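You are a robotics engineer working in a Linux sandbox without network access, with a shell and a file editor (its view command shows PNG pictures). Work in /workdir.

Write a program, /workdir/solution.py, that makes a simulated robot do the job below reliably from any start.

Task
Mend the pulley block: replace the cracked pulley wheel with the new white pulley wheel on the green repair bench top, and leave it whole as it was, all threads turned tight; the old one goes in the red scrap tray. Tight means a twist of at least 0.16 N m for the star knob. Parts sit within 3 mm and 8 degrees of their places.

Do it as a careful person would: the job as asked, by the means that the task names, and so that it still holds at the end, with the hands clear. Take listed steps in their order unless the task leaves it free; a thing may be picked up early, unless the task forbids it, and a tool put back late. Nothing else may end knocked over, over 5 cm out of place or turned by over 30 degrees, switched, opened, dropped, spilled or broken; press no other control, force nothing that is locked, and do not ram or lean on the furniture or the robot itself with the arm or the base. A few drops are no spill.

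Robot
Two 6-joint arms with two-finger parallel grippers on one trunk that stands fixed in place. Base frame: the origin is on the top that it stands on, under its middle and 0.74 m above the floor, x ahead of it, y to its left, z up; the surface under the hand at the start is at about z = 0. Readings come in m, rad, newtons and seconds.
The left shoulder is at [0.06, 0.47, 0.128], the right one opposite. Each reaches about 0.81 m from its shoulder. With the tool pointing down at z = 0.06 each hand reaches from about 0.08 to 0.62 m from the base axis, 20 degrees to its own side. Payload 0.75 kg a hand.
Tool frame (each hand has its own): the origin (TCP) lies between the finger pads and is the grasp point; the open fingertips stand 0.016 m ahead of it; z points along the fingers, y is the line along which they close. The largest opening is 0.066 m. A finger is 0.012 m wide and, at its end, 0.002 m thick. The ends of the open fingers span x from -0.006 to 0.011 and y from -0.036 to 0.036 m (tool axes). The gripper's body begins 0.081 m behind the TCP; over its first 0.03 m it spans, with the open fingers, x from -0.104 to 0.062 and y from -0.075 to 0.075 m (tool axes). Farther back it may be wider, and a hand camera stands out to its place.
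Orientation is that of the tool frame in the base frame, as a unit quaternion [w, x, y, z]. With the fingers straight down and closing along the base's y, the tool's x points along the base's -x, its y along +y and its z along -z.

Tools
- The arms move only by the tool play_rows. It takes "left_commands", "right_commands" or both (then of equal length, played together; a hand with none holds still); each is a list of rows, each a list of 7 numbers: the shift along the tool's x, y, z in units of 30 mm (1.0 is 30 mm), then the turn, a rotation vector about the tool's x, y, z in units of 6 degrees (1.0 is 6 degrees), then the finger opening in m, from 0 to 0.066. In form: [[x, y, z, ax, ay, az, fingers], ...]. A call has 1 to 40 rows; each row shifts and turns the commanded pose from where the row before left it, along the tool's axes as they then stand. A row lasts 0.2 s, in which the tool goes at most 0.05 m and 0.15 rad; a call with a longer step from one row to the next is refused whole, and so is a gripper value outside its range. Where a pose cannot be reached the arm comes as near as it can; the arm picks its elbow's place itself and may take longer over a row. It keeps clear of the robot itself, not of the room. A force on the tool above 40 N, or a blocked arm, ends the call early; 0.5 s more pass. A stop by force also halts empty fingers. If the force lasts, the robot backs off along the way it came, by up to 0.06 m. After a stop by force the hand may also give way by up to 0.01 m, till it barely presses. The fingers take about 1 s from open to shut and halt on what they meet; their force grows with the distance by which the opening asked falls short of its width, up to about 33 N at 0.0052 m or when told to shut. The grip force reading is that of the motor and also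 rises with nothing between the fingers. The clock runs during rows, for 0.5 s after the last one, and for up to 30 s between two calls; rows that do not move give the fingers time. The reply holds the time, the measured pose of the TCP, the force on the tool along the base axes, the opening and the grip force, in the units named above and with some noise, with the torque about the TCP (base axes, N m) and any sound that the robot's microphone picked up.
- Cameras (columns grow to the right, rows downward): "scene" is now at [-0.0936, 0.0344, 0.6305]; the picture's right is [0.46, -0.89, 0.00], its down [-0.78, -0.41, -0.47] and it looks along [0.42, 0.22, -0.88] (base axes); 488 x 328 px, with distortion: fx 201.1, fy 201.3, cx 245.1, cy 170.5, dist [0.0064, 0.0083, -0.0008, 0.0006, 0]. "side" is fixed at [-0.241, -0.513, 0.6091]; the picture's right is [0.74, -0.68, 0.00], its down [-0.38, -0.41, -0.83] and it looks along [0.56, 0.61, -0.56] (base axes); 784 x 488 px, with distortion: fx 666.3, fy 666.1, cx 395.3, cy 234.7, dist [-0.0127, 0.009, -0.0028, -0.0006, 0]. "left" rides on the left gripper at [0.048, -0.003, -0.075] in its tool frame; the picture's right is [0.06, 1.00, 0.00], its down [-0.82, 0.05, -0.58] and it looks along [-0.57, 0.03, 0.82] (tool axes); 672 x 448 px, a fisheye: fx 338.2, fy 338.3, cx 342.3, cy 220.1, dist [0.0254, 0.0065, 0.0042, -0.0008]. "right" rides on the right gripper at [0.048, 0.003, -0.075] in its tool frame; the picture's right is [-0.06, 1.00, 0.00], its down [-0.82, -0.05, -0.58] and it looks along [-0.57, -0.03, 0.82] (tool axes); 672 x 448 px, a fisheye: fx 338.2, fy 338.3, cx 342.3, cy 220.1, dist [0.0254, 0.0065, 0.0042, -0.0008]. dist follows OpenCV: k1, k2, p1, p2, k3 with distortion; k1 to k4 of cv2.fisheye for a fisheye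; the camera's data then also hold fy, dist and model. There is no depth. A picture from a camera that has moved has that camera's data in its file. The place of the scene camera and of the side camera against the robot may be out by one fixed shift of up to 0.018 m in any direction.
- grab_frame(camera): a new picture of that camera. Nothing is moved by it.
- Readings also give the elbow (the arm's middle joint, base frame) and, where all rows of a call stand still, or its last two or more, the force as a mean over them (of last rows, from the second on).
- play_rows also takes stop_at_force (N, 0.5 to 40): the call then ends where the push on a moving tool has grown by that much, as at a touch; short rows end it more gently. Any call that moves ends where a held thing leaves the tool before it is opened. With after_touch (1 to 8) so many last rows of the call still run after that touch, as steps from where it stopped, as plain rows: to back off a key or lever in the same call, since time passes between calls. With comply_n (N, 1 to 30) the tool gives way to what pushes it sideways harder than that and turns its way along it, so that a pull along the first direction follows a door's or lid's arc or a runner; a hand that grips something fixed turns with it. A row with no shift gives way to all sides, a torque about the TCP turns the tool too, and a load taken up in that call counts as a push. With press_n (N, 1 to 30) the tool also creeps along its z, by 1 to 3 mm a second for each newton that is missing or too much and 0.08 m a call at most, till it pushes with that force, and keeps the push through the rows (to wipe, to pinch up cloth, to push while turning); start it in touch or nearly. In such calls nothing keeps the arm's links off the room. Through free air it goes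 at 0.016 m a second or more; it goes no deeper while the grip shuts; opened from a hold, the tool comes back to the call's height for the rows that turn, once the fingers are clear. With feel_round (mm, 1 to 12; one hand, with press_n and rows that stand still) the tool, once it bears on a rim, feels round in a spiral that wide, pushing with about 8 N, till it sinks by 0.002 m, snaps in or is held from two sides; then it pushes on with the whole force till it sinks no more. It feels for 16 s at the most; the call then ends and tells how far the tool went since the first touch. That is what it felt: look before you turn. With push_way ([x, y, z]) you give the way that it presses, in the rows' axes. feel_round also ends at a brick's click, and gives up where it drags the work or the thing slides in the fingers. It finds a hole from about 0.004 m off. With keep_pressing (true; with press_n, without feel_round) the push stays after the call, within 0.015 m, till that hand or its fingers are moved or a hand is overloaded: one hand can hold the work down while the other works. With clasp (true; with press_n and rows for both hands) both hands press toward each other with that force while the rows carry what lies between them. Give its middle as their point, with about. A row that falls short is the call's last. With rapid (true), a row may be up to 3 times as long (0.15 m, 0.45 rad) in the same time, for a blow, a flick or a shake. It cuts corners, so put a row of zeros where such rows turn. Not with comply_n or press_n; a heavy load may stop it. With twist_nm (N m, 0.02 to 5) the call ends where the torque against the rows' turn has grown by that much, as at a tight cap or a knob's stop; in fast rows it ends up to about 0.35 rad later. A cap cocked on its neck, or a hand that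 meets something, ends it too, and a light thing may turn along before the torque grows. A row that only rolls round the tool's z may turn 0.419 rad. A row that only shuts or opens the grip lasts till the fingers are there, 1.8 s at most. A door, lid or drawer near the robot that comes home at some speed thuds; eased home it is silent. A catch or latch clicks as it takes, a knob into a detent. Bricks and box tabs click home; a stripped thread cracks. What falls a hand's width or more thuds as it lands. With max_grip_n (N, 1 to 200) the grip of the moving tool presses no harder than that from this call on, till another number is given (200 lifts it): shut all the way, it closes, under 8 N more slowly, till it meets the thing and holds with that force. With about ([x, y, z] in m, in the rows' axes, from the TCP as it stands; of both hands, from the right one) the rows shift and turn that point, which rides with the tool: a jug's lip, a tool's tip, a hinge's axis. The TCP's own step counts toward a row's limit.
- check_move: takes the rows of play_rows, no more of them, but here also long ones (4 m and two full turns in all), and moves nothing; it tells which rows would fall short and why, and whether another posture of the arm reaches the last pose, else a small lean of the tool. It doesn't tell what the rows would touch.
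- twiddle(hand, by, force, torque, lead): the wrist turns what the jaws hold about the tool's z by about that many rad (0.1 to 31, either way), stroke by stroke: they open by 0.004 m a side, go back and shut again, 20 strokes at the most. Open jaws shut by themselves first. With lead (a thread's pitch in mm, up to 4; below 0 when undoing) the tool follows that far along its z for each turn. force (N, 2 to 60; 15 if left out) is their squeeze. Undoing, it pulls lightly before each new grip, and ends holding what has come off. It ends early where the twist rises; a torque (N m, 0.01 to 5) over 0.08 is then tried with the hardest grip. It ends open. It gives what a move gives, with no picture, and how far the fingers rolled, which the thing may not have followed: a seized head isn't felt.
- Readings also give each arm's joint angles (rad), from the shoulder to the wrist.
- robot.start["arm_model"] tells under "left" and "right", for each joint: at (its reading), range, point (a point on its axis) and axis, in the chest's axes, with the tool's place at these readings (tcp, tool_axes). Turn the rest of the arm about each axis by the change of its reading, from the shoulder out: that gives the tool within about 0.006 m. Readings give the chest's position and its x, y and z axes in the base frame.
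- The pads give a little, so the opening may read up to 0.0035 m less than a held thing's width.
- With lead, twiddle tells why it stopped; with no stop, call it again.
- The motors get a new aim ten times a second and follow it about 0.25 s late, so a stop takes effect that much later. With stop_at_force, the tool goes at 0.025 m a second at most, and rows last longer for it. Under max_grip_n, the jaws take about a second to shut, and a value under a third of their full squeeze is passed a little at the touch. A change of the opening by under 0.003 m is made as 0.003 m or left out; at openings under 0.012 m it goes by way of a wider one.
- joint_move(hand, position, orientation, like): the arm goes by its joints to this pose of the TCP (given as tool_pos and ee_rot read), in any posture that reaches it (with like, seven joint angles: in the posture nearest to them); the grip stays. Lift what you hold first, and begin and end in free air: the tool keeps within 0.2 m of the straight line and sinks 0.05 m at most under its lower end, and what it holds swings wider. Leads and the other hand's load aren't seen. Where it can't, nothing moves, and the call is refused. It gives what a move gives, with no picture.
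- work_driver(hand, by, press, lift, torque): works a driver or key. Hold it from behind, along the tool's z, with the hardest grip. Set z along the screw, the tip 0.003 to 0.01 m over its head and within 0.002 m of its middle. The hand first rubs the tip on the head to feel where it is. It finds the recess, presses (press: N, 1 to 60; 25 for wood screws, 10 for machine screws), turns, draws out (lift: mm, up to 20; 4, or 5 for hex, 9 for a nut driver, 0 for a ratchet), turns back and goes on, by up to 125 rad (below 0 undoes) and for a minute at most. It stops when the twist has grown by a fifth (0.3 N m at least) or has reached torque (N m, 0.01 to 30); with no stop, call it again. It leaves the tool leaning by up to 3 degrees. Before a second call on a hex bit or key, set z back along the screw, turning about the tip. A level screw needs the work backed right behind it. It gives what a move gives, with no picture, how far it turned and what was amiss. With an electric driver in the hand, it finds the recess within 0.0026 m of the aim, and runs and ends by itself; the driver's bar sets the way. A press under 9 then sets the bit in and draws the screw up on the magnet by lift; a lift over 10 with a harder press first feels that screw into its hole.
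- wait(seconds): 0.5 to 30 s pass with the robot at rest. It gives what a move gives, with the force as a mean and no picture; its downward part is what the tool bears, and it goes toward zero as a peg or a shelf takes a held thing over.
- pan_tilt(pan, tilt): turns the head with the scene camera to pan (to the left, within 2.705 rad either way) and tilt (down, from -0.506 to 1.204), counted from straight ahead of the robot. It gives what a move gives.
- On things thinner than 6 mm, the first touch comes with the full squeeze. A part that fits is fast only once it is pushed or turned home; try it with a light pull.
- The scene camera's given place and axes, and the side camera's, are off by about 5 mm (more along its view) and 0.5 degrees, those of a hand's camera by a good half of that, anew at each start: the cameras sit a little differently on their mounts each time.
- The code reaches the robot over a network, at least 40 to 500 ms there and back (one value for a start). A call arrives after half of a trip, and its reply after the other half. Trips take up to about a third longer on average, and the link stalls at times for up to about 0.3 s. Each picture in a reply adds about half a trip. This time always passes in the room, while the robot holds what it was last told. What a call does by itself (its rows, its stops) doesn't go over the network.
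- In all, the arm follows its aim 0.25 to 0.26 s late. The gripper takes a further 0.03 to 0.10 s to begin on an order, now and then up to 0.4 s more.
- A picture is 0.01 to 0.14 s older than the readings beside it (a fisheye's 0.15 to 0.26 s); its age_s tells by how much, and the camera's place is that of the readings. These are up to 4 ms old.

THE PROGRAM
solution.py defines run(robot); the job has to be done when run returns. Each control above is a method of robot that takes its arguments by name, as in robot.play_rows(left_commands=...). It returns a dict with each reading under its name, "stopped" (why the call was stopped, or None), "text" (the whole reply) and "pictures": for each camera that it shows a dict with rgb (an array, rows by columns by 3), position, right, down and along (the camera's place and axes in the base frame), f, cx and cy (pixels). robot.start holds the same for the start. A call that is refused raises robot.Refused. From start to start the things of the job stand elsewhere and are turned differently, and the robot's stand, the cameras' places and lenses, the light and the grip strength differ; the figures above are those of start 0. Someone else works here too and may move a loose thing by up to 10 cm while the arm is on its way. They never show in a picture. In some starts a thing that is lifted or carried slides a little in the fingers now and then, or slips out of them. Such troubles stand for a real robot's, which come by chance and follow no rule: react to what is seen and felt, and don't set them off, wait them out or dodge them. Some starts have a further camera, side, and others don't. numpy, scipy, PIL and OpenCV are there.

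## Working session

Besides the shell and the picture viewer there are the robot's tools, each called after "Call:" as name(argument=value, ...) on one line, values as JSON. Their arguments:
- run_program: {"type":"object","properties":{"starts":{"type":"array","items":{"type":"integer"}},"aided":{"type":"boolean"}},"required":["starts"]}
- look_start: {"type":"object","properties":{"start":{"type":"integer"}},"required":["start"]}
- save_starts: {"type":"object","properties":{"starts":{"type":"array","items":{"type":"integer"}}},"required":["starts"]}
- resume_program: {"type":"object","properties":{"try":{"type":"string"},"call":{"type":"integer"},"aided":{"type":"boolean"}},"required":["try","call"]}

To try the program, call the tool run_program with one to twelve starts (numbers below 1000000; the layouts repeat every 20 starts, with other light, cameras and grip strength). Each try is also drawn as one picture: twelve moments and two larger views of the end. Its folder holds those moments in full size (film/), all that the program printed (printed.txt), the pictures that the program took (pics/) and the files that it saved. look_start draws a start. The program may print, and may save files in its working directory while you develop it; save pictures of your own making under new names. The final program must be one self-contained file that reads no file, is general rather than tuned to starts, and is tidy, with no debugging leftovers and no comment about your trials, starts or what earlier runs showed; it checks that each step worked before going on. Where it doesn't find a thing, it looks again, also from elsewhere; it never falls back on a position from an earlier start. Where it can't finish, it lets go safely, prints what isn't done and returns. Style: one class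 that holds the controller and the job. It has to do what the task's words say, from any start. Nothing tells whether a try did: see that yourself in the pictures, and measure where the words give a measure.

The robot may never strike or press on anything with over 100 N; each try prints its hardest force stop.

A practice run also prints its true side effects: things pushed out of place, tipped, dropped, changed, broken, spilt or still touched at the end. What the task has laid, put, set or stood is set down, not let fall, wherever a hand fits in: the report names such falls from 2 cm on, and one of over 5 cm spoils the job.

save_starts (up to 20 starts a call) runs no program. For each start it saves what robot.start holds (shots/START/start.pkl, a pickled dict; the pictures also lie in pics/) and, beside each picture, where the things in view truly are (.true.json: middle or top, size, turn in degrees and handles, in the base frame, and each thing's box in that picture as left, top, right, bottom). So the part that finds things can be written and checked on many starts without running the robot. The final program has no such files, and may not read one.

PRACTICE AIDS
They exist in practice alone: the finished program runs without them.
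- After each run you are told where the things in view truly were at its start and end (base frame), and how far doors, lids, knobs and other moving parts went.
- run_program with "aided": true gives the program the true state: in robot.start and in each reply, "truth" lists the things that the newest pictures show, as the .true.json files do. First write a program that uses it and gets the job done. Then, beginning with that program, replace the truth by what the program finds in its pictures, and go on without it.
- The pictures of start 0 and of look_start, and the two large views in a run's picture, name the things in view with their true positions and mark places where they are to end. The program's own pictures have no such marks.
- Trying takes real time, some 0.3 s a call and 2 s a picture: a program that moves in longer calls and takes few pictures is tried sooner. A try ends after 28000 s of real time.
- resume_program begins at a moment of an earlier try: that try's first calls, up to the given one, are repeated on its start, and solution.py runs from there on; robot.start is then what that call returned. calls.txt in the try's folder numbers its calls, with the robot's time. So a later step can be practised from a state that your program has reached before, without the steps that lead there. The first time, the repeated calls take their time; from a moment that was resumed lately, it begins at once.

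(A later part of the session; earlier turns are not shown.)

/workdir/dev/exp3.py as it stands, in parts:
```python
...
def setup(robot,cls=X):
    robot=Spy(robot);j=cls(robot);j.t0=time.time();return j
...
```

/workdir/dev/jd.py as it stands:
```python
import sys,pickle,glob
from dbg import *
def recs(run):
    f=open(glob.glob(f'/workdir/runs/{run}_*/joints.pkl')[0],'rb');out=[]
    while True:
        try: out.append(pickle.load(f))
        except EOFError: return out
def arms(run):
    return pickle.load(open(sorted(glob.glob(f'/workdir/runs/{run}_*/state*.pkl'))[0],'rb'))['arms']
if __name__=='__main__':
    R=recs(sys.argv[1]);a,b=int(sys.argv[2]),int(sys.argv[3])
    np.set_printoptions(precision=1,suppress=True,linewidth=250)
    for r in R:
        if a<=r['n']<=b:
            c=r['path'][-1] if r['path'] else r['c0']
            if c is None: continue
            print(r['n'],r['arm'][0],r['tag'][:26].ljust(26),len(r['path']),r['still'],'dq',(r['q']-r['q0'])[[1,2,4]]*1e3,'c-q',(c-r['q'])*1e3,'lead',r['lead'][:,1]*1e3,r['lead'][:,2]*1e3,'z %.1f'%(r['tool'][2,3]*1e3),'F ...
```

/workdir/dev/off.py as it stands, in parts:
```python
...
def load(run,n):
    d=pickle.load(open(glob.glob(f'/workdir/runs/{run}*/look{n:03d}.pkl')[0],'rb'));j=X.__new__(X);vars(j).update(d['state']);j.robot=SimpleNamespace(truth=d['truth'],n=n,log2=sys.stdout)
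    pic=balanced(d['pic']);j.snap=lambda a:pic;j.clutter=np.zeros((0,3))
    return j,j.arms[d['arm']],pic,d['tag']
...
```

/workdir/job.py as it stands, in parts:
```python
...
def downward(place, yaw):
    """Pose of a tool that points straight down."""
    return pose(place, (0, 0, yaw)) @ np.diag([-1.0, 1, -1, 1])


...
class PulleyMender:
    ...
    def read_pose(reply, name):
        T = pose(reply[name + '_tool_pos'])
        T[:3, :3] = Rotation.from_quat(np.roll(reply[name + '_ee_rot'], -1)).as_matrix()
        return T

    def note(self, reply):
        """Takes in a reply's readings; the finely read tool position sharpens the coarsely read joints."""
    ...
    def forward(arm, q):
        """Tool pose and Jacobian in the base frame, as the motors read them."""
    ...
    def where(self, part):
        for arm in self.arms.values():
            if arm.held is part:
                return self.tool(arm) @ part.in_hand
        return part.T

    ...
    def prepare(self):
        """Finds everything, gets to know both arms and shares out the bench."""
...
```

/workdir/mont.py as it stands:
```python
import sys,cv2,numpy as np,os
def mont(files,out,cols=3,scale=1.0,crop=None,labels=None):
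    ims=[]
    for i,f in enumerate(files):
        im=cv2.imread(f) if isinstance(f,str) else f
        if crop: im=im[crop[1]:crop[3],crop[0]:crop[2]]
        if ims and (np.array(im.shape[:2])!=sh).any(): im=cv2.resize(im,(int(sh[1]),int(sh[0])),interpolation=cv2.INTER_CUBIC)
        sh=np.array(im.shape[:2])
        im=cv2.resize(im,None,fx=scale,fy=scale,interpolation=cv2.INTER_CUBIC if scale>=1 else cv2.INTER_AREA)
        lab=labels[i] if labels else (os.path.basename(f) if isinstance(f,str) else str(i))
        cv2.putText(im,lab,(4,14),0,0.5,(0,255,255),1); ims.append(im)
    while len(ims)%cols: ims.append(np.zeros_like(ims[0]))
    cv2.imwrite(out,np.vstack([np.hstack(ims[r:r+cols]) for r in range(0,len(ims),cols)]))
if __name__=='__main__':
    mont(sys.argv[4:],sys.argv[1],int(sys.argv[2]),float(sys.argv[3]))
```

View /workdir/view/a.png

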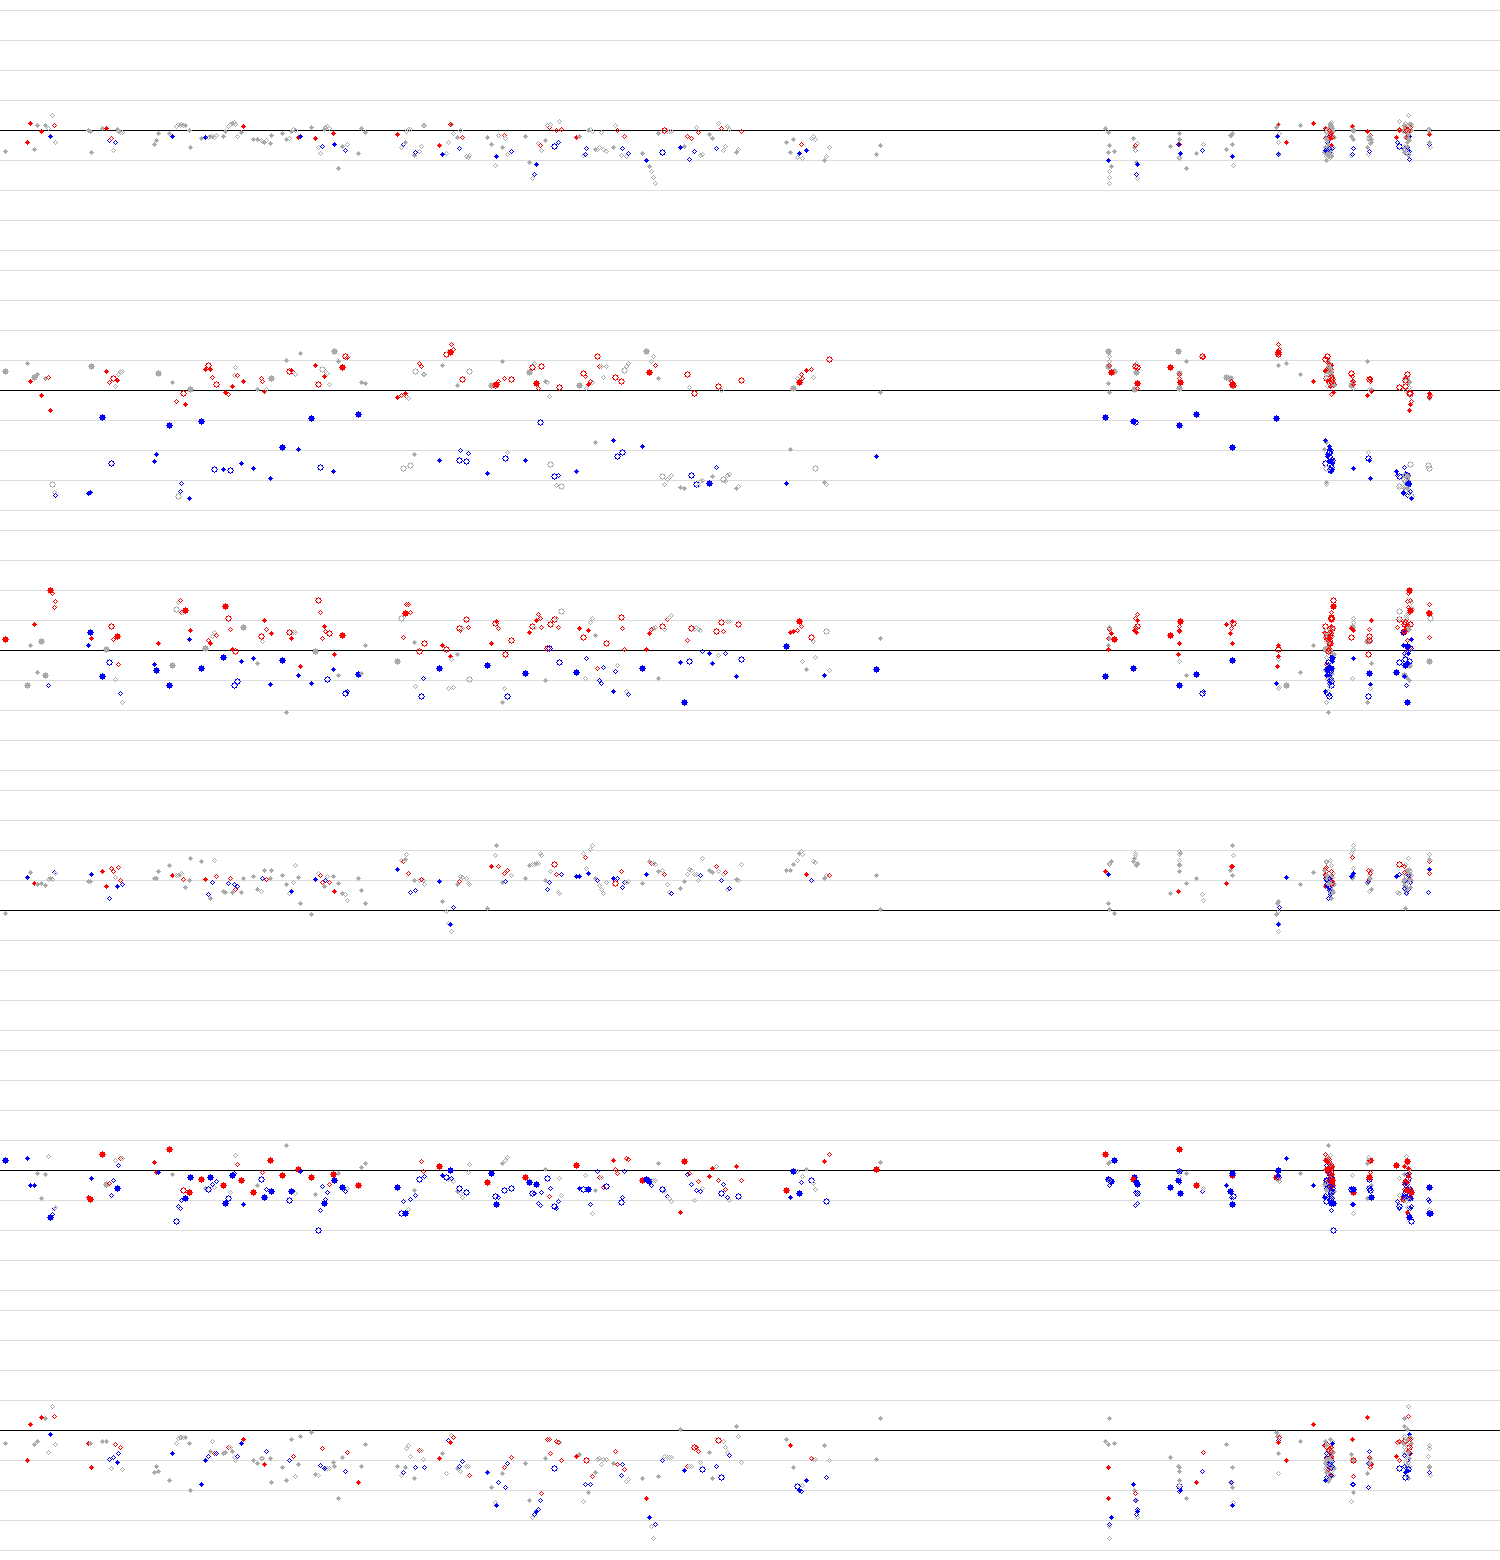

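```bash
cd /workdir/dev && cat > jd4.py <<'E'
from jd import *
np.set_printoptions(precision=1,suppress=True,linewidth=250)
rows=pickle.load(open('/tmp/rows.pkl','rb'));a=arms('012')['right'];P=PulleyMender
# wrist joints only + knob strokes: look at cartesian command-minus-reading in sequences
for r in rows:
    if int(sys.argv[1])<=r['n']<=int(sys.argv[2]):
        T,J=P.forward(a,r['q']);c=r['path'][-1] if r['path'] else r['c0'];C=P.forward(a,c)[0];C0=P.forward(a,r['c0'])[0];T0=P.forward(a,r['q0'])[0]
        print(r['n'],r['tag'][5:22].ljust(17),'dc',(c-r['c0'])*1e3,'dq',(r['q']-r['q0'])*1e3,'d',r['d']*1e3,'tau',r['tau'][:3])
E
python3 jd4.py 26 50; python3 jd4.py 378 410
```

```text
27 move:settle       dc [  0.7   4.5 -11.9  -0.    7.6 -11.6] dq [ 1.5  4.  -8.4 -1.9  1.5 -0.2] d [  0.6   4.1 -11.9  10.1   4.7  -7.6] tau [-0.4  0.6  2.2]
28 move:reach_knob   dc [ -7.5  17.   73.9   0.6 -87.   -1. ] dq [ -4.8  27.8  42.3   0.  -66.5  -7. ] d [ -2.   -6.7  19.7  10.7 -15.8  -1.6] tau [ 0.  -1.1 -1. ]
29 move:settle       dc [  6.9 -24.3   8.5   1.3  -9.9   9.3] dq [  0.    0.4   9.3   1.8 -11.   -0. ] d [  4.9 -31.3  18.9  10.1 -14.8   7.7] tau [ 0.1 -0.2 -2.3]
30 move:settle       dc [ 2.9 -4.2  4.2 -0.  -4.2  2.8] dq [ 6.4 -1.2  9.  -2.3 -6.1  6.1] d [  1.4 -34.3  14.1  12.4 -12.9   4.4] tau [-0.3 -0.5 -2.9]
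31 move:settle       dc [-7.  -4.2  4.2 -0.  -0.  -9.6] dq [-1.4 -3.4  2.3  0.2 -0.2 -0.2] d [ -4.2 -35.1  16.   12.1 -12.6  -5. ] tau [ 0.6 -0.5 -2.9]
32 roll:wind_back    dc [  -0.1   -1.     0.1    0.6   -0.6 3141.4] dq [  -0.3   -9.4   12.4    0.1   -6.6 3134.3] d [ -4.  -26.6   3.7  12.6  -6.7   2.1] tau [-0.2  0.1 -1.2]
33 roll:stroke       dc [    0.2     0.     -0.1    -0.7     0.1 -5390.8] dq [   -0.1    -3.     -0.5     4.      3.  -5378.9] d [ -3.7 -23.6   4.1   7.9  -9.5  -9.7] tau [0.2 0.6 0.6]
34 roll:wind_back    dc [   0.     1.    -7.2    0.8    6.2 5235.9] dq [  -1.3   -1.1   -3.7   -0.2   -0.3 5221.8] d [ -2.5 -21.5   0.6   8.9  -3.1   4.4] tau [ 0.1  0.1 -1. ]
35 roll:stroke       dc [    0.2     0.     -0.     -0.8     0.  -5233.6] dq [    1.1    -1.7    -1.8    -2.4     3.6 -5220. ] d [ -3.3 -19.7   2.4  10.5  -6.7  -9.2] tau [ 0.3 -0.2 -0.8]
36 roll:wind_back    dc [  -0.     0.3   -1.8    0.8    1.4 5235.8] dq [  -0.1   -1.    -4.8    0.4    5.7 5227. ] d [ -3.3 -18.4   5.4  10.9 -10.9  -0.4] tau [0.3 0.5 0.6]
37 roll:stroke       dc [    0.2     0.     -0.     -0.8     0.  -5240.6] dq [   -1.7    -2.     -0.7     2.1    -3.7 -5232.2] d [ -1.5 -16.4   6.1   8.   -7.2  -8.8] tau [-0.5 -0.4 -0. ]
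38 roll:wind_back    dc [  -0.2    1.1    0.     0.8   -1.1 5235.6] dq [   0.1   -0.4    2.1   -0.4   -3.7 5222.2] d [ -1.7 -14.9   4.    9.2  -4.6   4.7] tau [-0.1 -0.5 -1.4]
39 roll:stroke       dc [    0.2     0.     -0.     -0.8     0.  -5230.5] dq [    0.     -2.      0.6     0.2     0.6 -5210. ] d [ -1.6 -12.9   3.3   8.1  -5.3 -15.7] tau [ 0.5  0.1 -0.1]
40 roll:wind_back    dc [   0.4   -1.6    4.6    0.8   -3.  5236.2] dq [  -0.    -0.    -0.3   -0.2    3.6 5221.9] d [ -1.1 -14.5   8.2   9.1 -11.9  -1.5] tau [-0.3  0.1 -0.3]
41 roll:stroke       dc [    0.2     0.     -0.     -0.8     0.  -5242.4] dq [    1.9    -3.1     3.8    -3.8    -4.  -5230.8] d [ -2.9 -11.3   4.4  12.1  -7.8 -13.1] tau [-0.1 -2.2 -2.6]
42 roll:wind_back    dc [   0.4    0.3    0.8    0.8   -1.2 5236.2] dq [  -0.2    0.     1.1    2.1   -4.9 5221.8] d [ -2.3 -11.    4.1  10.9  -4.1   1.4] tau [0.5 0.5 0.4]
43 roll:stroke       dc [    0.2     0.     -0.     -0.8     0.  -5233.3] dq [   -1.8    -1.4     0.      1.9     1.5 -5217.8] d [ -0.3  -9.6   4.    8.1  -5.6 -14.1] tau [-0.1 -1.1 -1.6]
44 roll:wind_back    dc [  -0.2   -1.6    1.7    0.8   -0.2 5235.6] dq [   0.4    0.1    0.2   -2.     0.3 5219.9] d [ -1.  -11.3   5.6  10.9  -6.1   1.5] tau [ 0.  -0.  -0.9]
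45 roll:stroke       dc [    0.2     0.     -0.     -0.8     0.  -5235.5] dq [    1.1    -0.3     0.     -0.      3.1 -5219.9] d [ -1.9 -10.9   5.5  10.1  -9.2 -14.1] tau [ 0.4 -0.7  1.4]
46 roll:wind_back    dc [   0.6   -0.9   -0.7    0.8    1.6 5236.4] dq [   0.3   -0.1   -0.    -1.7   -2.  5220.2] d [ -1.6 -11.7   4.8  12.6  -5.6   2.2] tau [ 0.1 -0.4 -1.3]
47 roll:stroke       dc [    0.2     0.     -0.     -0.8     0.  -5235.8] dq [   -1.3    -1.5     2.3     3.6     0.1 -5226.5] d [ -0.1 -10.3   2.5   8.2  -5.7  -7.1] tau [-0.5  0.4  0.5]
48 grip:close_on     dc [0. 0. 0. 0. 0. 0.] dq [-0.1 -0.2 -0.2  0.1 -0.4 -4.6] d [  0.  -10.1   2.7   8.1  -5.3  -2.5] tau [-0.  -0.1 -0.8]
49 move:mv           dc [  0.  -26.8 -24.6   0.   23.3  -0. ] dq [  0.3  -2.3 -23.4  -1.3  27.3   2.2] d [ -0.3 -34.7   1.4   9.3  -9.3  -4.6] tau [-0.1  1.6  0.4]
50 move:rise         dc [  0.   -2.3 -26.2  -0.   30.1  -0. ] dq [  0.2  -2.7 -30.7  -0.2  30.8   0. ] d [ -0.5 -34.2   5.9   9.5  -9.9  -4.7] tau [-0.1  1.3 -0.1]
378 move:mv           dc [  0.  -41.4 -35.2   0.   28.3  -0. ] dq [ -5.6  -0.5 -18.    2.4  31.2   1.5] d [ -5.9 -32.6  -4.2   7.1 -14.2   0.1] tau [0.1 6.5 5.7]
379 roll:start_thread dc [    0.2     0.     -0.     -0.8     0.  -5233.9] dq [   -1.8     0.4    -5.3    -3.3    -3.6 -5217.2] d [ -3.9 -33.    1.1   9.6 -10.5 -16.6] tau [0.3 4.9 2.7]
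380 move:rise         dc [ -0.   -0.  -25.2  -0.   29.3  -0. ] dq [ 1.7 -0.2 -6.7  0.1 16.1 -3. ] d [ -5.5 -32.9 -17.3   9.5   2.7 -13.6] tau [0.2 5.3 3.5]
381 roll:start_thread dc [ -0.   -0.   -0.    0.   -0.  -14.1] dq [  0.2  -4.4 -17.3  -3.8  10.3 -14. ] d [ -5.8 -28.5  -0.1  13.3  -7.6 -13.7] tau [-0.1  2.   1. ]
382 move:settle       dc [13.5 37.4 14.9 -0.  -8.2 10.7] dq [ 10.    3.7  11.8   1.4 -14.2   9.2] d [ -2.3   5.2   3.1  11.9  -1.6 -12.2] tau [-0.4 -1.2 -0.8]
383 move:settle       dc [-12.3  -0.  -21.9  -0.   12.5   0. ] dq [ -4.9   4.4 -15.1  -1.6  12.2  -0. ] d [ -9.7   0.8  -3.7  13.5  -1.3 -12.2] tau [-0.1  1.3  2.5]
384 move:settle       dc [ 11.  -35.3  17.7   0.   -8.3  -0. ] dq [ 4.1 -5.9  6.7  0.5 -4.8 -0.1] d [ -2.8 -28.6   7.3  13.   -4.8 -12.1] tau [ 0.3  0.4 -2.3]
386 move:settle       dc [-8.9 37.5  1.2  0.  -2.1 16.3] dq [-4.7 10.1  1.4  1.3  3.3  9.9] d [ -7.   -1.2   7.   11.7 -10.2  -5.8] tau [0.5 1.2 2.2]
387 move:settle       dc [  8.1 -34.2   0.   -0.   -3.6   4.2] dq [ 0.3 -3.8 -0.5 -0.  -7.   4.1] d [  0.8 -31.6   7.5  11.8  -6.8  -5.7] tau [ 0.   0.4 -1.7]
388 move:settle       dc [ 2.3 -1.9  0.  -0.   8.5  1.4] dq [ 4.  -1.6  0.6  2.   5.5  2.8] d [ -0.8 -31.9   6.9   9.8  -3.8  -7.1] tau [ 0.4  0.4 -1.3]
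389 move:settle       dc [-8.  -0.   0.  -7.  -7.2 -0. ] dq [-0.3 -1.5  0.6 -8.7 -3.8  3.8] d [ -8.5 -30.4   6.3  11.5  -7.1 -10.9] tau [ 0.3 -0.2 -2.2]
390 move:settle       dc [ -0.   -0.  -13.7   7.2  -0.  -20.2] dq [ -0.2  -0.2  -7.    1.6  -0.9 -17.9] d [ -8.3 -30.2  -0.5  17.2  -6.2 -13.2] tau [-0.4  1.8  0.8]
391 move:thread_on    dc [ -0.   33.9  28.    1.4 -17.6  19.7] dq [ -2.8   1.8  20.2   7.  -19.6  12.2] d [-5.5  1.9  7.4 11.6 -4.2 -5.7] tau [ 0.  -3.6 -2.4]
392 move:thread_on    dc [ 7.4  3.2  7.  -4.8 -8.8 -0. ] dq [ 1.4  0.   2.1 -5.3 -6.   3.7] d [ 0.5  5.1 12.3 12.2 -7.  -9.4] tau [-0.2 -5.1 -3.6]
393 roll:stroke       dc [  -0.2   -0.     0.     0.8   -0.  5207.8] dq [  -2.1    2.2   -1.6   -0.1    4.3 5201.2] d [  2.3   2.9  13.9  13.2 -11.3  -2.8] tau [-0.3 -2.1  0.4]
394 move:mv           dc [ -0.  -37.3 -28.3  -0.   23.5  -0. ] dq [  3.8  -3.3 -13.2   0.   14.4   4.8] d [ -1.4 -31.1  -1.1  13.2  -2.2  -7.5] tau [-0.4  1.5 -0.1]
395 roll:start_thread dc [    0.2     0.     -0.     -0.8     0.  -5233.5] dq [    1.6    -1.8    -4.8    -0.2     4.7 -5224.7] d [ -2.8 -29.3   3.7  12.5  -6.9 -16.3] tau [-0.   0.5 -0.9]
396 move:rise         dc [ -0.   -0.  -11.3   0.   10.5  -0. ] dq [ 0.  -0.4 -3.1  0.   3.1  0. ] d [ -2.9 -29.   -4.5  12.5   0.5 -16.3] tau [-0.3  1.6  0.8]
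397 roll:start_thread dc [-0.  -0.   0.   0.  -0.  -9.1] dq [ -0.   -1.4  -1.6  -0.2   1.8 -11.4] d [ -2.8 -27.6  -2.9  12.7  -1.3 -14. ] tau [-0.2  1.9  0.7]
398 move:settle       dc [ -9.8 -14.2  24.7   6.1   4.4 -12.9] dq [ -6.4 -15.9  15.7   4.2   1.8 -14.7] d [ -6.2 -25.9   6.   14.5   1.2 -12.1] tau [-0.  -0.2 -2.6]
399 move:settle       dc [ 7.8 32.6 -9.4 -0.   2.7 15.5] dq [-0.5  5.7 -1.6  1.6  7.5  6.9] d [ 2.1  1.1 -1.8 13.  -3.6 -3.5] tau [-0.3  0.8  1.8]
401 move:settle       dc [  3.3  -0.   33.6  -7.2 -33.1 -19.4] dq [  4.8   1.4  22.6  -4.  -28.7  -7.1] d [  0.6  -0.3   9.2   9.7  -8.  -15.8] tau [ 0.3 -0.3  0.2]
402 move:settle       dc [ -8.1 -29.7   2.    0.   -0.   13.6] dq [-0.6 -0.2  4.9 -2.  -3.   1.5] d [ -6.9 -29.8   6.3  11.8  -5.   -3.7] tau [-0.6  0.7 -1.2]
403 move:settle       dc [ -0.   -1.6 -10.3   5.1   4.7  -0. ] dq [-1.5 -1.1 -3.   4.5  6.3  2. ] d [ -5.4 -30.3  -1.1  12.4  -6.6  -5.8] tau [0.1 1.7 0.8]
404 move:settle       dc [ 7.6 -0.   8.9 -5.2 -5.2 -0. ] dq [ 1.1 -1.8 -1.6  0.2 -2.7  1.8] d [  1.2 -28.5   9.5   7.   -9.1  -7.6] tau [-0.3  0.2 -2.5]
405 move:settle       dc [ -0.   -0.    1.8  -1.9  -0.9 -12. ] dq [  1.1  -0.4   1.7  -2.2   0.  -11. ] d [  0.1 -28.1   9.5   7.2 -10.   -8.6] tau [-0.   0.9 -0.4]
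406 move:thread_on    dc [ -7.5  33.9  14.5   0.  -18.6  12.6] dq [ -0.9   4.   15.1  -2.1 -24.8   5.6] d [-6.5  1.8  8.9  9.3 -3.9 -1.6] tau [ 0.7 -2.4 -1.5]
407 move:thread_on    dc [-0.   2.   6.8  0.  -8.7  0. ] dq [ 0.1 -0.   0.   0.   0.   0. ] d [ -6.6   3.8  15.6   9.3 -12.7  -1.6] tau [-0.1 -4.6 -2.9]
408 roll:stroke       dc [  -0.2   -0.     0.     0.8   -0.  5253. ] dq [   1.     1.8    2.4   -0.2   -3.2 5250.3] d [-7.8  2.  13.3 10.2 -9.5  1.1] tau [ 0.4 -3.7 -2.4]
409 move:mv           dc [  0.  -35.1 -26.1   0.   18.8  -0. ] dq [-0.2 -0.4 -3.9  0.   8.2 -0. ] d [ -7.6 -32.8  -9.   10.2   1.1   1.2] tau [0.1 4.3 2.5]
410 move:mv           dc [ -0.   -0.   22.1   0.  -18.9  -0. ] dq [-0.9 -0.5  4.8  0.6 -8.9  3.3] d [ -6.6 -32.2   8.4   9.7  -8.9  -2.1] tau [ 0.1  0.8 -2.1]
```

```bash
cd /workdir/dev && cat > jd5.py <<'E'
from jd import *
np.set_printoptions(precision=1,suppress=True,linewidth=250)
rows=pickle.load(open('/tmp/rows.pkl','rb'))
S=[]
for r in rows:
    if not r['tag'].startswith('play:move') or any(k in r['tag'] for k in('set_down','let_go',':mv','thread_on')): continue
    dq=(r['q']-r['q0']);path=[r['c0']]+r['path']
    way=np.zeros(6)
    for A,B in zip(path,path[1:]): way=np.where(abs(B-A)>1e-3,np.sign(B-A),way)
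    ok=(abs(dq)>0.0025)&(np.sign(dq)==way)
    if len(path)>3: ok&=abs(path[-1]-path[-3])>0.01
    S.append((r['q'],way*ok,r['d'],r['lead'],r['tool'][:3,3],r['still']))
Q,Wy,D,L,X,St=map(np.array,zip(*S))
print('n',(Wy!=0).sum(0))
cur=np.where(Wy>0,L[:,1],L[:,0]);print('current',np.sqrt((((D-cur)*abs(Wy))**2).sum(0)/abs(Wy).sum(0))*1e3)
prior=np.array([[-3.8,-22,-7,-3,-4,-4],[1.5,4,8,5,2,1]])*1e-3
for ell in (0.03,0.06,0.1):
  for floor in (0.003,0.03):
    err=np.zeros_like(D)
    for i in range(len(D)):
        w=np.exp(-0.5*(norm((X[:i]-X[i])[:,:2],axis=1)/ell)**2)+floor
        m=w[:,None]*(Wy[:i]==Wy[i]);p=np.where(Wy[i]>0,prior[1],prior[0])
        err[i]=(D[i]-((m*D[:i]).sum(0)+0.05*p)/(m.sum(0)+0.05))*abs(Wy[i])
    print(ell,floor,np.sqrt((err**2).sum(0)/abs(Wy).sum(0))*1e3)
# GP
for ell in (0.1,0.2):
    err=np.zeros_like(D)
    for j in range(6):
        I=np.flatnonzero(Wy[:,j]);x=X[I,:2];w=Wy[I,j];y=D[I,j]-np.where(w>0,prior[1,j],prior[0,j])
        K=(np.exp(-0.5*(norm(x[:,None]-x,axis=2)/ell)**2)*(1+0.5*np.outer(w,w))+1+0.5*np.outer(w,w))*25
        for k in range(1,len(I)): err[I[k],j]=y[k]-K[k,:k]@solve(K[:k,:k]+12*np.eye(k),y[:k])
    print('gp',ell,np.sqrt((err**2).sum(0)/abs(Wy).sum(0))*1e3)
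for j in range(6):
  for c in ((0,.043),(0,-.043)):
    near=norm(X[:,:2]-c,axis=1)<0.02
    print(j,c,[('%.1f +- %.1f (%d)'%(D[m,j].mean()*1e3,D[m,j].std()*1e3,m.sum())) for s in(-1,1) for m in [near&(Wy[:,j]==s)]])
E
python3 jd5.py
```

```text
n [ 61 123 143  49 146  91]
current [3.  6.9 6.2 3.7 4.9 6.7]
0.03 0.003 [2.8 4.6 5.1 3.6 4.2 6.1]
0.03 0.03 [2.7 5.1 5.1 3.4 4.2 6.1]
0.06 0.003 [2.7 4.3 5.1 3.2 4.1 5.5]
0.06 0.03 [2.7 4.9 5.1 3.3 4.2 5.7]
0.1 0.003 [2.7 4.6 5.2 3.3 4.1 5.9]
0.1 0.03 [2.8 4.9 5.2 3.3 4.2 6. ]
gp 0.1 [2.5 4.1 5.2 3.  4.2 5.4]
gp 0.2 [2.6 3.9 5.  3.  4.2 5.3]
0 (0, 0.043) ['-6.7 +- 1.7 (6)', '-0.3 +- 1.4 (9)']
0 (0, -0.043) ['-5.4 +- 1.8 (10)', '-1.6 +- 1.3 (6)']
1 (0, 0.043) ['-30.4 +- 3.2 (9)', '0.7 +- 3.6 (14)']
1 (0, -0.043) ['-23.2 +- 3.0 (20)', '5.1 +- 3.1 (31)']
2 (0, 0.043) ['-4.2 +- 6.0 (15)', '10.3 +- 5.2 (16)']
2 (0, -0.043) ['-8.8 +- 4.5 (24)', '5.3 +- 5.1 (29)']
3 (0, 0.043) ['9.3 +- 1.7 (4)', '13.2 +- 1.5 (5)']
3 (0, -0.043) ['8.1 +- 1.8 (15)', '10.7 +- 1.9 (11)']
4 (0, 0.043) ['-9.6 +- 4.1 (21)', '-3.4 +- 4.1 (15)']
4 (0, -0.043) ['-6.9 +- 4.4 (30)', '-0.2 +- 3.7 (24)']
5 (0, 0.043) ['-12.5 +- 2.5 (7)', '-4.0 +- 4.4 (12)']
5 (0, -0.043) ['-11.8 +- 3.2 (18)', '-7.8 +- 2.6 (11)']
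```

```bash
cd /workdir/dev && cat >> jd5.py <<'E'
print()
a=arms('012')['right'];P=PulleyMender
res=np.zeros_like(D)
for j in range(6):
    I=np.flatnonzero(Wy[:,j]);x=X[I,:2];w=Wy[I,j];y=D[I,j]-np.where(w>0,prior[1,j],prior[0,j])
    K=(np.exp(-0.5*(norm(x[:,None]-x,axis=2)/0.2)**2)*(1+0.5*np.outer(w,w))+1+0.5*np.outer(w,w))*25
    res[I,j]=y-K@solve(K+12*np.eye(len(I)),y)
m=(Wy[:,[1,2,4]]!=0).all(1);print(m.sum());np.set_printoptions(precision=2);print(np.corrcoef(res[m][:,[1,2,4]].T),res[m].std(0)*1e3)
E=np.array([P.forward(a,q)[1]@r for q,r in zip(Q[m],res[m]*[0,1,1,0,1,0])]);print('task',E.std(0)*1e3)
m2=(Wy[:,[2,4]]!=0).all(1)
for s1 in(-1,1):
  for s2 in (-1,1):
    k=m2&(Wy[:,2]==s1)&(Wy[:,4]==s2);print(s1,s2,k.sum(),res[k].mean(0)*1e3,res[k].std(0)*1e3,np.corrcoef(res[k,2],res[k,4])[0,1])
for st in (1,2):
    for j in (1,2,4):
        k=(St==st)&(Wy[:,j]!=0);print(st,j,(res[k,j]*Wy[k,j]).mean()*1e3)
E
python3 jd5.py | tail -17
```

```text
5 (0, -0.043) ['-11.8 +- 3.2 (18)', '-7.8 +- 2.6 (11)']

79
[[ 1.   -0.76  0.52]
 [-0.76  1.   -0.83]
 [ 0.52 -0.83  1.  ]] [0.65 2.97 4.49 0.96 3.84 1.73]
task [0.31 0.64 0.87 2.35 1.06 0.06]
-1 -1 2 [-0.36  0.6  -3.07  0.16  0.96  0.04] [0.36 0.6  0.17 0.16 4.71 0.04] 1.0
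-1 1 43 [ 0.07  0.34  0.32 -0.23 -0.01  0.06] [0.86 2.59 5.09 0.76 3.92 1.56] -0.859233201817262
1 -1 76 [-0.06 -0.36  0.21  0.07  0.11 -0.09] [1.15 2.28 4.35 1.02 3.74 2.58] -0.8220520879163122
1 1 0 [nan nan nan nan nan nan] [nan nan nan nan nan nan] nan
1 1 0.465225674588355
1 2 0.16114383825849798
1 4 0.20596243719919827
2 1 -0.5320547568519574
2 2 -0.1886254491852348
2 4 -0.2622386529329725/workdir/dev/jd5.py:49: RuntimeWarning: Mean of empty slice.
  k=m2&(Wy[:,2]==s1)&(Wy[:,4]==s2);print(s1,s2,k.sum(),res[k].mean(0)*1e3,res[k].std(0)*1e3,np.corrcoef(res[k,2],res[k,4])[0,1])
numpy/_core/_methods.py:136: RuntimeWarning: invalid value encountered in divide
  ret = um.true_divide(
numpy/_core/_methods.py:222: RuntimeWarning: Degrees of freedom <= 0 for slice
  ret = _var(a, axis=axis, dtype=dtype, out=out, ddof=ddof,
numpy/_core/_methods.py:180: RuntimeWarning: invalid value encountered in divide
  arrmean = um.true_divide(arrmean, div, out=arrmean,
numpy/_core/_methods.py:211: RuntimeWarning: invalid value encountered in divide
  ret = um.true_divide(
numpy/lib/_function_base_impl.py:571: RuntimeWarning: Mean of empty slice.
  avg = a.mean(axis, **keepdims_kw)
numpy/lib/_function_base_impl.py:3057: RuntimeWarning: Degrees of freedom <= 0 for slice
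  c = cov(x, y, rowvar, dtype=dtype)
numpy/lib/_function_base_impl.py:2914: RuntimeWarning: divide by zero encountered in divide
  c *= np.true_divide(1, fact)
numpy/lib/_function_base_impl.py:2914: RuntimeWarning: invalid value encountered in multiply
  c *= np.true_divide(1, fact)
```

```bash
cd /workdir
cat > solution.py <<'E'
import sys; sys.path[:0]=['/workdir','/workdir/dev']
from exp3 import *
def run(robot):
    j=setup(robot)
    for a in j.arms.values():
        T=a.command;print(a.name,'start vs down',gap(T,downward(T[:3,3],0))*1e3,T[:3,3])
        r=j.note(j.robot.joint_move(hand=a.name,position=j.reply[a.name+'_tool_pos'],orientation=j.reply[a.name+'_ee_rot'],like=j.reply[a.name+'_joint angles']))
        print(r['text']);print('moved',gap(j.read_pose(r,a.name),T)*1e3)
    j.prepare()
E
```

```text
(no output)
```

Call:
run_program(starts=[35], aided=true)

```text
start 35: the program ran to its end; ended at 63 s after 26 calls; force stops 0; side effects: none; picture: runs/013_start35/film.png
truly, at the start (base frame, m): white pulley wheel middle [0.25, 0.0, 0.037], turned -90.0 degrees; white pulley wheel middle [0.115, 0.176, 0.009], turned 48.0 degrees; cover plate middle [0.25, -0.043, 0.058], turned -90.0 degrees; thick washer middle [0.25, 0.0, 0.066], turned -90.0 degrees; thick washer middle [0.25, -0.086, 0.066], turned -90.0 degrees; star knob middle [0.25, 0.0, 0.084], turned -90.0 degrees; star knob middle [0.25, -0.086, 0.084], turned -90.0 degrees; cracked pulley wheel middle [0.25, -0.085, 0.037], turned -90.0 degrees; red scrap tray top [0.256, -0.242, 0.004], turned -92.0 degrees; pulley leaflet middle [0.466, 0.001, 0.133], turned -93.0 degrees; axle plate middle [0.25, -0.043, 0.047], turned -90.0 degrees; tap body middle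 [0.318, -0.412, 0.032], turned -90.0 degrees; valve stem middle [0.23, -0.388, 0.041], turned -90.0 degrees; valve stem middle [0.23, -0.433, 0.041], turned -90.0 degrees; red scrap tray middle [0.256, -0.242, 0.016], turned -92.0 degrees; tap body middle [0.318, -0.492, 0.032], turned -90.0 degrees
truly, at the end (base frame, m): white pulley wheel middle [0.25, 0.0, 0.037], turned -90.0 degrees; white pulley wheel middle [0.115, 0.176, 0.009], turned 48.0 degrees; cover plate middle [0.25, -0.043, 0.058], turned -90.0 degrees; thick washer middle [0.25, 0.0, 0.066], turned -90.0 degrees; thick washer middle [0.25, -0.086, 0.066], turned -90.0 degrees; star knob middle [0.25, 0.0, 0.084], turned -90.0 degrees; star knob middle [0.25, -0.086, 0.084], turned -90.0 degrees; cracked pulley wheel middle [0.25, -0.085, 0.037], turned -90.0 degrees; red scrap tray top [0.256, -0.242, 0.004], turned -92.0 degrees; axle plate middle [0.25, -0.043, 0.047], turned -90.0 degrees; pulley leaflet middle [0.466, 0.001, 0.133], turned -93.0 degrees; red scrap tray middle [0.256, -0.242, 0.016], turned -92.0 degrees; valve stem middle [0.23, -0.388, 0.041], turned -90.0 degrees; tap body middle [0.318, -0.412, 0.032], turned -90.0 degrees; valve stem middle [0.23, -0.433, 0.041], turned -90.0 degrees; black gasket middle [0.23, -0.474, 0.039], turned -90.0 degrees
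left start vs down [ 0.  0.  0. 14. 10. -4.] [0.35 0.04 0.23]
clock: 1.0
left_tool_pos: [0.3528, 0.0348, 0.2104]
left_ee_rot: [-0.014, 0.002, 1.0, 0.021]
left_force: [4.0, -5.9, -0.2]
left_ft_torque: [0.07, 0.0, 0.01]
left_width: 0.066
left_gripper_force: 0.1
left_joint angles: [0.979, 0.822, 0.0, 0.333, 0.0, 2.037, 0.974]
left_elbow: [0.205, 0.254, 0.2889]
right_tool_pos: [0.3378, -0.3255, 0.264]
right_ee_rot: [-0.006, -0.001, 1.0, -0.004]
right_force: [-0.4, -0.5, -1.3]
right_ft_torque: [0.05, -0.11, 0.01]
right_width: 0.066
right_gripper_force: 0.1
right_joint angles: [0.48, -0.138, 0.0, 1.609, 0.0, 1.686, 0.476]
right_elbow: [0.076, -0.4619, 0.4329]
chest position: [-0.0001, -0.0001, 0.1281]
chest axes: [[1.0, 0.0, 0.0], [0.0, 1.0, 0.0], [0.0, 0.0, 1.0]]
head pan, tilt: [-0.166, 1.018]
moved [  1.4   -2.4  -19.    28.03  17.94  -0.01]
right start vs down [ 0.  0.  0. -8. 12.  2.] [ 0.34 -0.33  0.26]
clock: 2.1
left_tool_pos: [0.3515, 0.0366, 0.2221]
left_ee_rot: [-0.01, 0.002, 1.0, 0.015]
left_force: [-2.2, 3.5, -1.0]
left_ft_torque: [-0.14, -0.07, 0.03]
left_width: 0.066
left_gripper_force: 0.1
left_joint angles: [0.979, 0.845, 0.0, 0.243, 0.002, 2.091, 0.974]
left_elbow: [0.2071, 0.2509, 0.2822]
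right_tool_pos: [0.338, -0.3255, 0.263]
right_ee_rot: [-0.007, -0.001, 1.0, -0.004]
right_force: [0.7, 0.3, 2.5]
right_ft_torque: [0.0, -0.01, 0.0]
right_width: 0.066
right_gripper_force: 0.1
right_joint angles: [0.48, -0.136, 0.0, 1.609, 0.0, 1.686, 0.476]
right_elbow: [0.076, -0.4619, 0.4329]
chest position: [-0.0001, -0.0001, 0.1281]
chest axes: [[1.0, 0.0, 0.0], [0.0, 1.0, 0.0], [0.0, 0.0, 1.0]]
head pan, tilt: [-0.166, 1.018]
moved [ 0.1  -0.1  -1.   -0.    2.   -0.01]
```

```bash
cd /workdir/dev && python3 jd.py 013 0 30; python3 jd.py 012 0 25;python3 - <<'E'
import pickle,numpy as np
from jd import *
for s in range(20):
    st=pickle.load(open(f'/workdir/shots/{s}/start.pkl','rb'))
    print(s,[ (gap(T,downward(T[:3,3],0))[3:]*1e3,T[:3,3]*1e3) for n in('left','right') for T in [PulleyMender.read_pose(st,n)]])
E
```

```text
5 r play:move:travel           10 2 dq [-332.4  521.3 -194.4] c-q [-5.6 -0.9 -3.6  0.5  0.4 -6.3] lead [-22.   4.] [-7.  8.] z 195.5 F [-0.5, 1.2, 3.1]
6 l play:move:travel           18 2 dq [-539.9 1100.6 -584.6] c-q [ -2.6 -27.8  -3.9  -0.5   1.   -9.6] lead [-22.   4.] [-7.  8.] z 174.1 F [3.6, -9.2, 1.9]
8 l play:move:travel           18 2 dq [ 173.  -176.7    6.3] c-q [ 3.  -6.7 -5.2  0.7 -2.3  4.5] lead [-26.   4.] [-7.   3.8] z 142.2 F [-0.7, 0.4, 1.4]
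10 l play:move:travel           17 2 dq [-278.8  583.6 -320.7] c-q [-0.9 -6.  -1.7  0.7  1.8 -5.2] lead [-26.   -0.2] [-7.  -0.4] z 97.4 F [0.9, -0.7, 3.1]
12 l play:move:travel           8 2 dq [ 202.3 -475.1  276. ] c-q [  4.4  -3.8 -16.1  -1.4   3.1   1.8] lead [-26.   -4.2] [-7.  -1.3] z 147.5 F [-3.6, 6.8, -2.5]
14 l play:move:travel           8 2 dq [ 250.6 -365.7  116.9] c-q [ -3.2  -3.8 -15.1   3.5   5.1   0.5] lead [-26.  -4.] [-11.2  -1.3] z 130.8 F [-1.2, 3.3, 0.3]
16 l play:move:travel           22 2 dq [-1148.   1208.    -80.6] c-q [  5.  -14.7   2.6   0.9  -1.7   4.1] lead [-26.   -3.8] [-11.2  -5.5] z 206.9 F [3.8, -1.1, 1.1]
17 r play:move:travel           15 2 dq [ 579.2 -523.9  -54.7] c-q [  1.    0.7 -19.3   0.7   3.7  -3.9] lead [-22.    0.6] [-7.   3.8] z 173.4 F [-2.6, -5.4, -2.8]
19 r play:move:travel           16 2 dq [ 90.5 -26.2 -89. ] c-q [ 5.9 -3.  -8.9 -1.4 -2.5 10.7] lead [-22.    0.7] [-7.  -0.4] z 146.5 F [0.6, -0.8, 1.6]
21 r play:move:travel           17 2 dq [-215.4  449.  -251.4] c-q [-0.8 -4.4 -2.4  2.3 -1.6 -6.4] lead [-22.   -1.9] [-7.  -4.6] z 99.8 F [1.6, 1.7, 2.2]
23 r play:move:travel           8 2 dq [ 174.8 -394.6  229.1] c-q [  3.5  -2.6 -17.5   0.8   2.4  -2.7] lead [-22.   -3.6] [-7.  -3.1] z 147.4 F [-0.2, -2.9, -0.9]
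25 r play:move:travel           8 2 dq [ 230.5 -287.    58.6] c-q [  0.6  -3.7 -12.9   2.6  -3.9   3.9] lead [-22.   -2.9] [-11.2  -3.1] z 132.3 F [-2.2, -5.2, -0.5]
3 r play:move:travel           10 2 dq [-336.6  515.1 -197.1] c-q [-7.3  6.   3.4 -1.1  3.3 -4.5] lead [-22.   4.] [-7.  8.] z 199.1 F [0.1, 1.2, 2.7]
4 l play:move:travel           18 2 dq [-508.  1007.1 -533. ] c-q [ -2.3 -11.2  -1.7   2.9  -1.3  -5.1] lead [-22.   4.] [-7.  8.] z 182.2 F [3.3, -8.5, 2.3]
6 l play:move:travel           18 2 dq [ 166.1 -167.9   -1.5] c-q [-4.  13.3 -8.8  9.   5.6 -3. ] lead [-17.8   4. ] [-7.   3.8] z 151.0 F [-1.0, 4.1, -0.9]
8 l play:move:travel           17 2 dq [-272.6  586.5 -314.1] c-q [-2.5 13.9 -3.4  2.9  4.6 -2.5] lead [-17.8   8.2] [-7.  -0.4] z 101.4 F [-1.5, 1.0, 0.8]
10 l play:move:travel           8 2 dq [ 211.3 -479.3  279.4] c-q [  0.8  14.6 -12.9   4.    1.   -4.5] lead [-17.8  12.2] [-7.  -2.5] z 149.4 F [-3.4, 7.1, -3.2]
12 l play:move:travel           8 2 dq [ 244.4 -354.3  108. ] c-q [-4.7 11.9 -5.4  8.   3.5 -1.2] lead [-17.8  13.9] [-11.1  -2.5] z 132.9 F [1.5, -2.7, 1.9]
14 l play:move:travel           21 2 dq [-1148.7  1209.1   -86.9] c-q [ 18.3   1.3   1.6 -10.1   2.   22.3] lead [-17.8  12.5] [-11.1  -4.5] z 206.5 F [3.2, -1.2, 1.1]
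15 r play:move:travel           15 2 dq [ 575.6 -514.9  -53.7] c-q [ -4.1   8.7 -11.7  10.7   3.9 -10.2] lead [-22.    5.4] [-7.   4.8] z 176.6 F [-1.4, -3.6, -0.4]
17 r play:move:travel           16 2 dq [104.7 -43.4 -79.4] c-q [ 2.   2.7  1.6 12.5 -5.2  1.8] lead [-22.    7.7] [-7.   0.6] z 148.8 F [0.3, 0.0, 1.6]
19 r play:move:travel           17 2 dq [-219.6  453.8 -250.4] c-q [-6.5  4.1  8.6  8.7 -5.2 -4.8] lead [-22.    4.2] [-7.   1.3] z 102.0 F [0.8, 0.5, 2.0]
21 r play:move:travel           8 2 dq [ 176.6 -396.3  226.4] c-q [ 1.5  5.1 -7.6  8.5 -1.2 -3.8] lead [-22.    4.1] [-7.   5.5] z 150.2 F [-2.7, -3.9, -0.6]
23 r play:move:travel           8 2 dq [ 235.6 -283.6   56.5] c-q [-0.4 -1.7  2.8  8.7 -9.5  4. ] lead [-22.    4.8] [-7.4  5.5] z 131.9 F [-2.3, -5.8, 0.8]
25 r play:move:travel           5 2 dq [ 146.3 -211.9   54.1] c-q [ 1.4  3.7 -8.3  8.2 -1.4  3.9] lead [-22.    0.6] [-7.4  3.6] z 123.4 F [-1.7, -4.9, 0.0]
0 [(array([14., 10., -2.]), array([311.9, 165.4, 230.9])), (array([-12.,  10.,   8.]), array([ 335.9, -108.1,  256.7]))]
1 [(array([10., 10., -2.]), array([350.6, 227.3, 231.2])), (array([-12.,   8.,   4.]), array([ 330.8, -122.6,  256.5]))]
2 [(array([12.,  8., -2.]), array([299.5, 188.3, 279. ])), (array([-12.,   8.,   6.]), array([ 337. , -103.1,  230. ]))]
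3 [(array([12.,  8., -2.]), array([295.7, 194.4, 289.9])), (array([-14.,   8.,   6.]), array([ 334.1, -113.1,  230.2]))]
4 [(array([16., 10., -6.]), array([345.3,  69.6, 229.8])), (array([-10.,  10.,   4.]), array([ 307.8, -172.5,  231.4]))]
5 [(array([10., 12., -4.]), array([354.5, 220.7, 231.1])), (array([-12.,   8.,   6.]), array([ 327. , -132. ,  230.4]))]
6 [(array([12.,  8., -4.]), array([312.3, 164.3, 231.2])), (array([-14.,   8.,   4.]), array([341.2, -90.7, 230. ]))]
7 [(array([12., 10., -4.]), array([314.7, 158.7, 231. ])), (array([-14.,  10.,   6.]), array([338.8, -97.9, 230. ]))]
8 [(array([8., 8., 0.]), array([294.9, 297.4, 341.6])), (array([-14.,   8.,   6.]), array([287.6, -24.4, 229.7]))]
9 [(array([10., 12., -4.]), array([360.2, 210.4, 231.1])), (array([-12.,   8.,   4.]), array([ 327.1, -132.2,  261.6]))]
10 [(array([14., 10., -4.]), array([316.4, 156. , 231. ])), (array([-14.,   8.,   4.]), array([345. , -73.8, 229.9]))]
11 [(array([8., 8., 0.]), array([307.6, 284. , 302.7])), (array([-12.,   8.,   6.]), array([288.9,  -4.2, 229.5]))]
12 [(array([12.,  8., -2.]), array([304.8, 179.7, 289.1])), (array([-10.,   8.,   8.]), array([ 326.6, -133.7,  231.1]))]
13 [(array([14., 10., -4.]), array([347.7,  58.4, 229.6])), (array([-6.,  8.,  4.]), array([ 331. , -305.4,  290.6]))]
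14 [(array([12.,  8., -4.]), array([314.9, 158.9, 231. ])), (array([-10.,   8.,   6.]), array([ 326.9, -132.5,  231. ]))]
15 [(array([16.,  8., -4.]), array([287.7,  25.6, 229.7])), (array([-4., 12.,  4.]), array([ 412.9, -340.8,  232. ]))]
16 [(array([10.,  8., -4.]), array([318.1, 153.4, 283.3])), (array([-10.,   8.,   6.]), array([ 323.6, -140.7,  256. ]))]
17 [(array([12.,  8., -4.]), array([310.3, 169.8, 279.4])), (array([-14.,   8.,   6.]), array([344.4, -76.3, 230. ]))]
18 [(array([10.,  8., -6.]), array([316.8, 155.5, 231.6])), (array([-14.,   8.,   4.]), array([274.2, -89.9, 270.3]))]
19 [(array([ 8.,  6., -4.]), array([278. , 218.8, 299.4])), (array([-14.,   8.,   4.]), array([346.2, -69.8, 229.9]))]
```

```bash
cd /workdir/dev && cat lk.py off.py; python3 lk.py 012 3 3 "(250,130,450,330)" 258 264 321 440 336 115
```

```text
from dbg import *
from mont import mont
import glob
run=sys.argv[1];cols=int(sys.argv[2]);z=float(sys.argv[3]);box=eval(sys.argv[4]);ims=[];labs=[]
for n in sys.argv[5:]:
    d=pickle.load(open(glob.glob(f'/workdir/runs/{run}/look{int(n):03d}.pkl')[0],'rb'));ims.append(d['pic']['rgb'][:,:,::-1].copy());labs.append(n+' '+d['tag'])
mont(ims,'/workdir/view/a.png',cols,z,box,labs)
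from exp3 import *
from mont import mont
import glob,job
class Part:
    lost=False;thread=THREAD;label=property(lambda s:s.kind)
job.Part=Part
def load(run,n):
    d=pickle.load(open(glob.glob(f'/workdir/runs/{run}*/look{n:03d}.pkl')[0],'rb'));j=X.__new__(X);vars(j).update(d['state']);j.robot=SimpleNamespace(truth=d['truth'],n=n,log2=sys.stdout)
    pic=balanced(d['pic']);j.snap=lambda a:pic;j.clutter=np.zeros((0,3))
    return j,j.arms[d['arm']],pic,d['tag']
def ov(v,solids,z=4,half=70,c=None):
    P,_=rims(solids,v.solids,v.camera[:3,3]);p=project(v.pic,apply(inv(v.camera),P));p=p[inside(p,v.hidden)]
    c=np.clip(((p.mean(0) if len(p) else np.array([336,224])) if c is None else np.array(c)).astype(int),half,np.array([672,448])-half);im=v.pic['rgb'].clip(0,255)[c[1]-half:c[1]+half,c[0]-half:c[0]+half,::-1]
    im=cv2.resize((255*(im/255)**.7).astype(np.uint8),None,fx=z,fy=z,interpolation=cv2.INTER_CUBIC)
    for q in p: cv2.circle(im,tuple(np.rint((q-c+half+.5)*z-.5).astype(int)),1,(255,0,255),-1)
    return imTraceback (most recent call last):
  File "/workdir/dev/lk.py", line 6, in <module>
    d=pickle.load(open(glob.glob(f'/workdir/runs/{run}/look{int(n):03d}.pkl')[0],'rb'));ims.append(d['pic']['rgb'][:,:,::-1].copy());labs.append(n+' '+d['tag'])
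                       ~~~~~~~~~~~~~~~~~~~~~~~~~~~~~~~~~~~~~~~~~~~~~~~~~~~~~~^^^
IndexError: list index out of range
```

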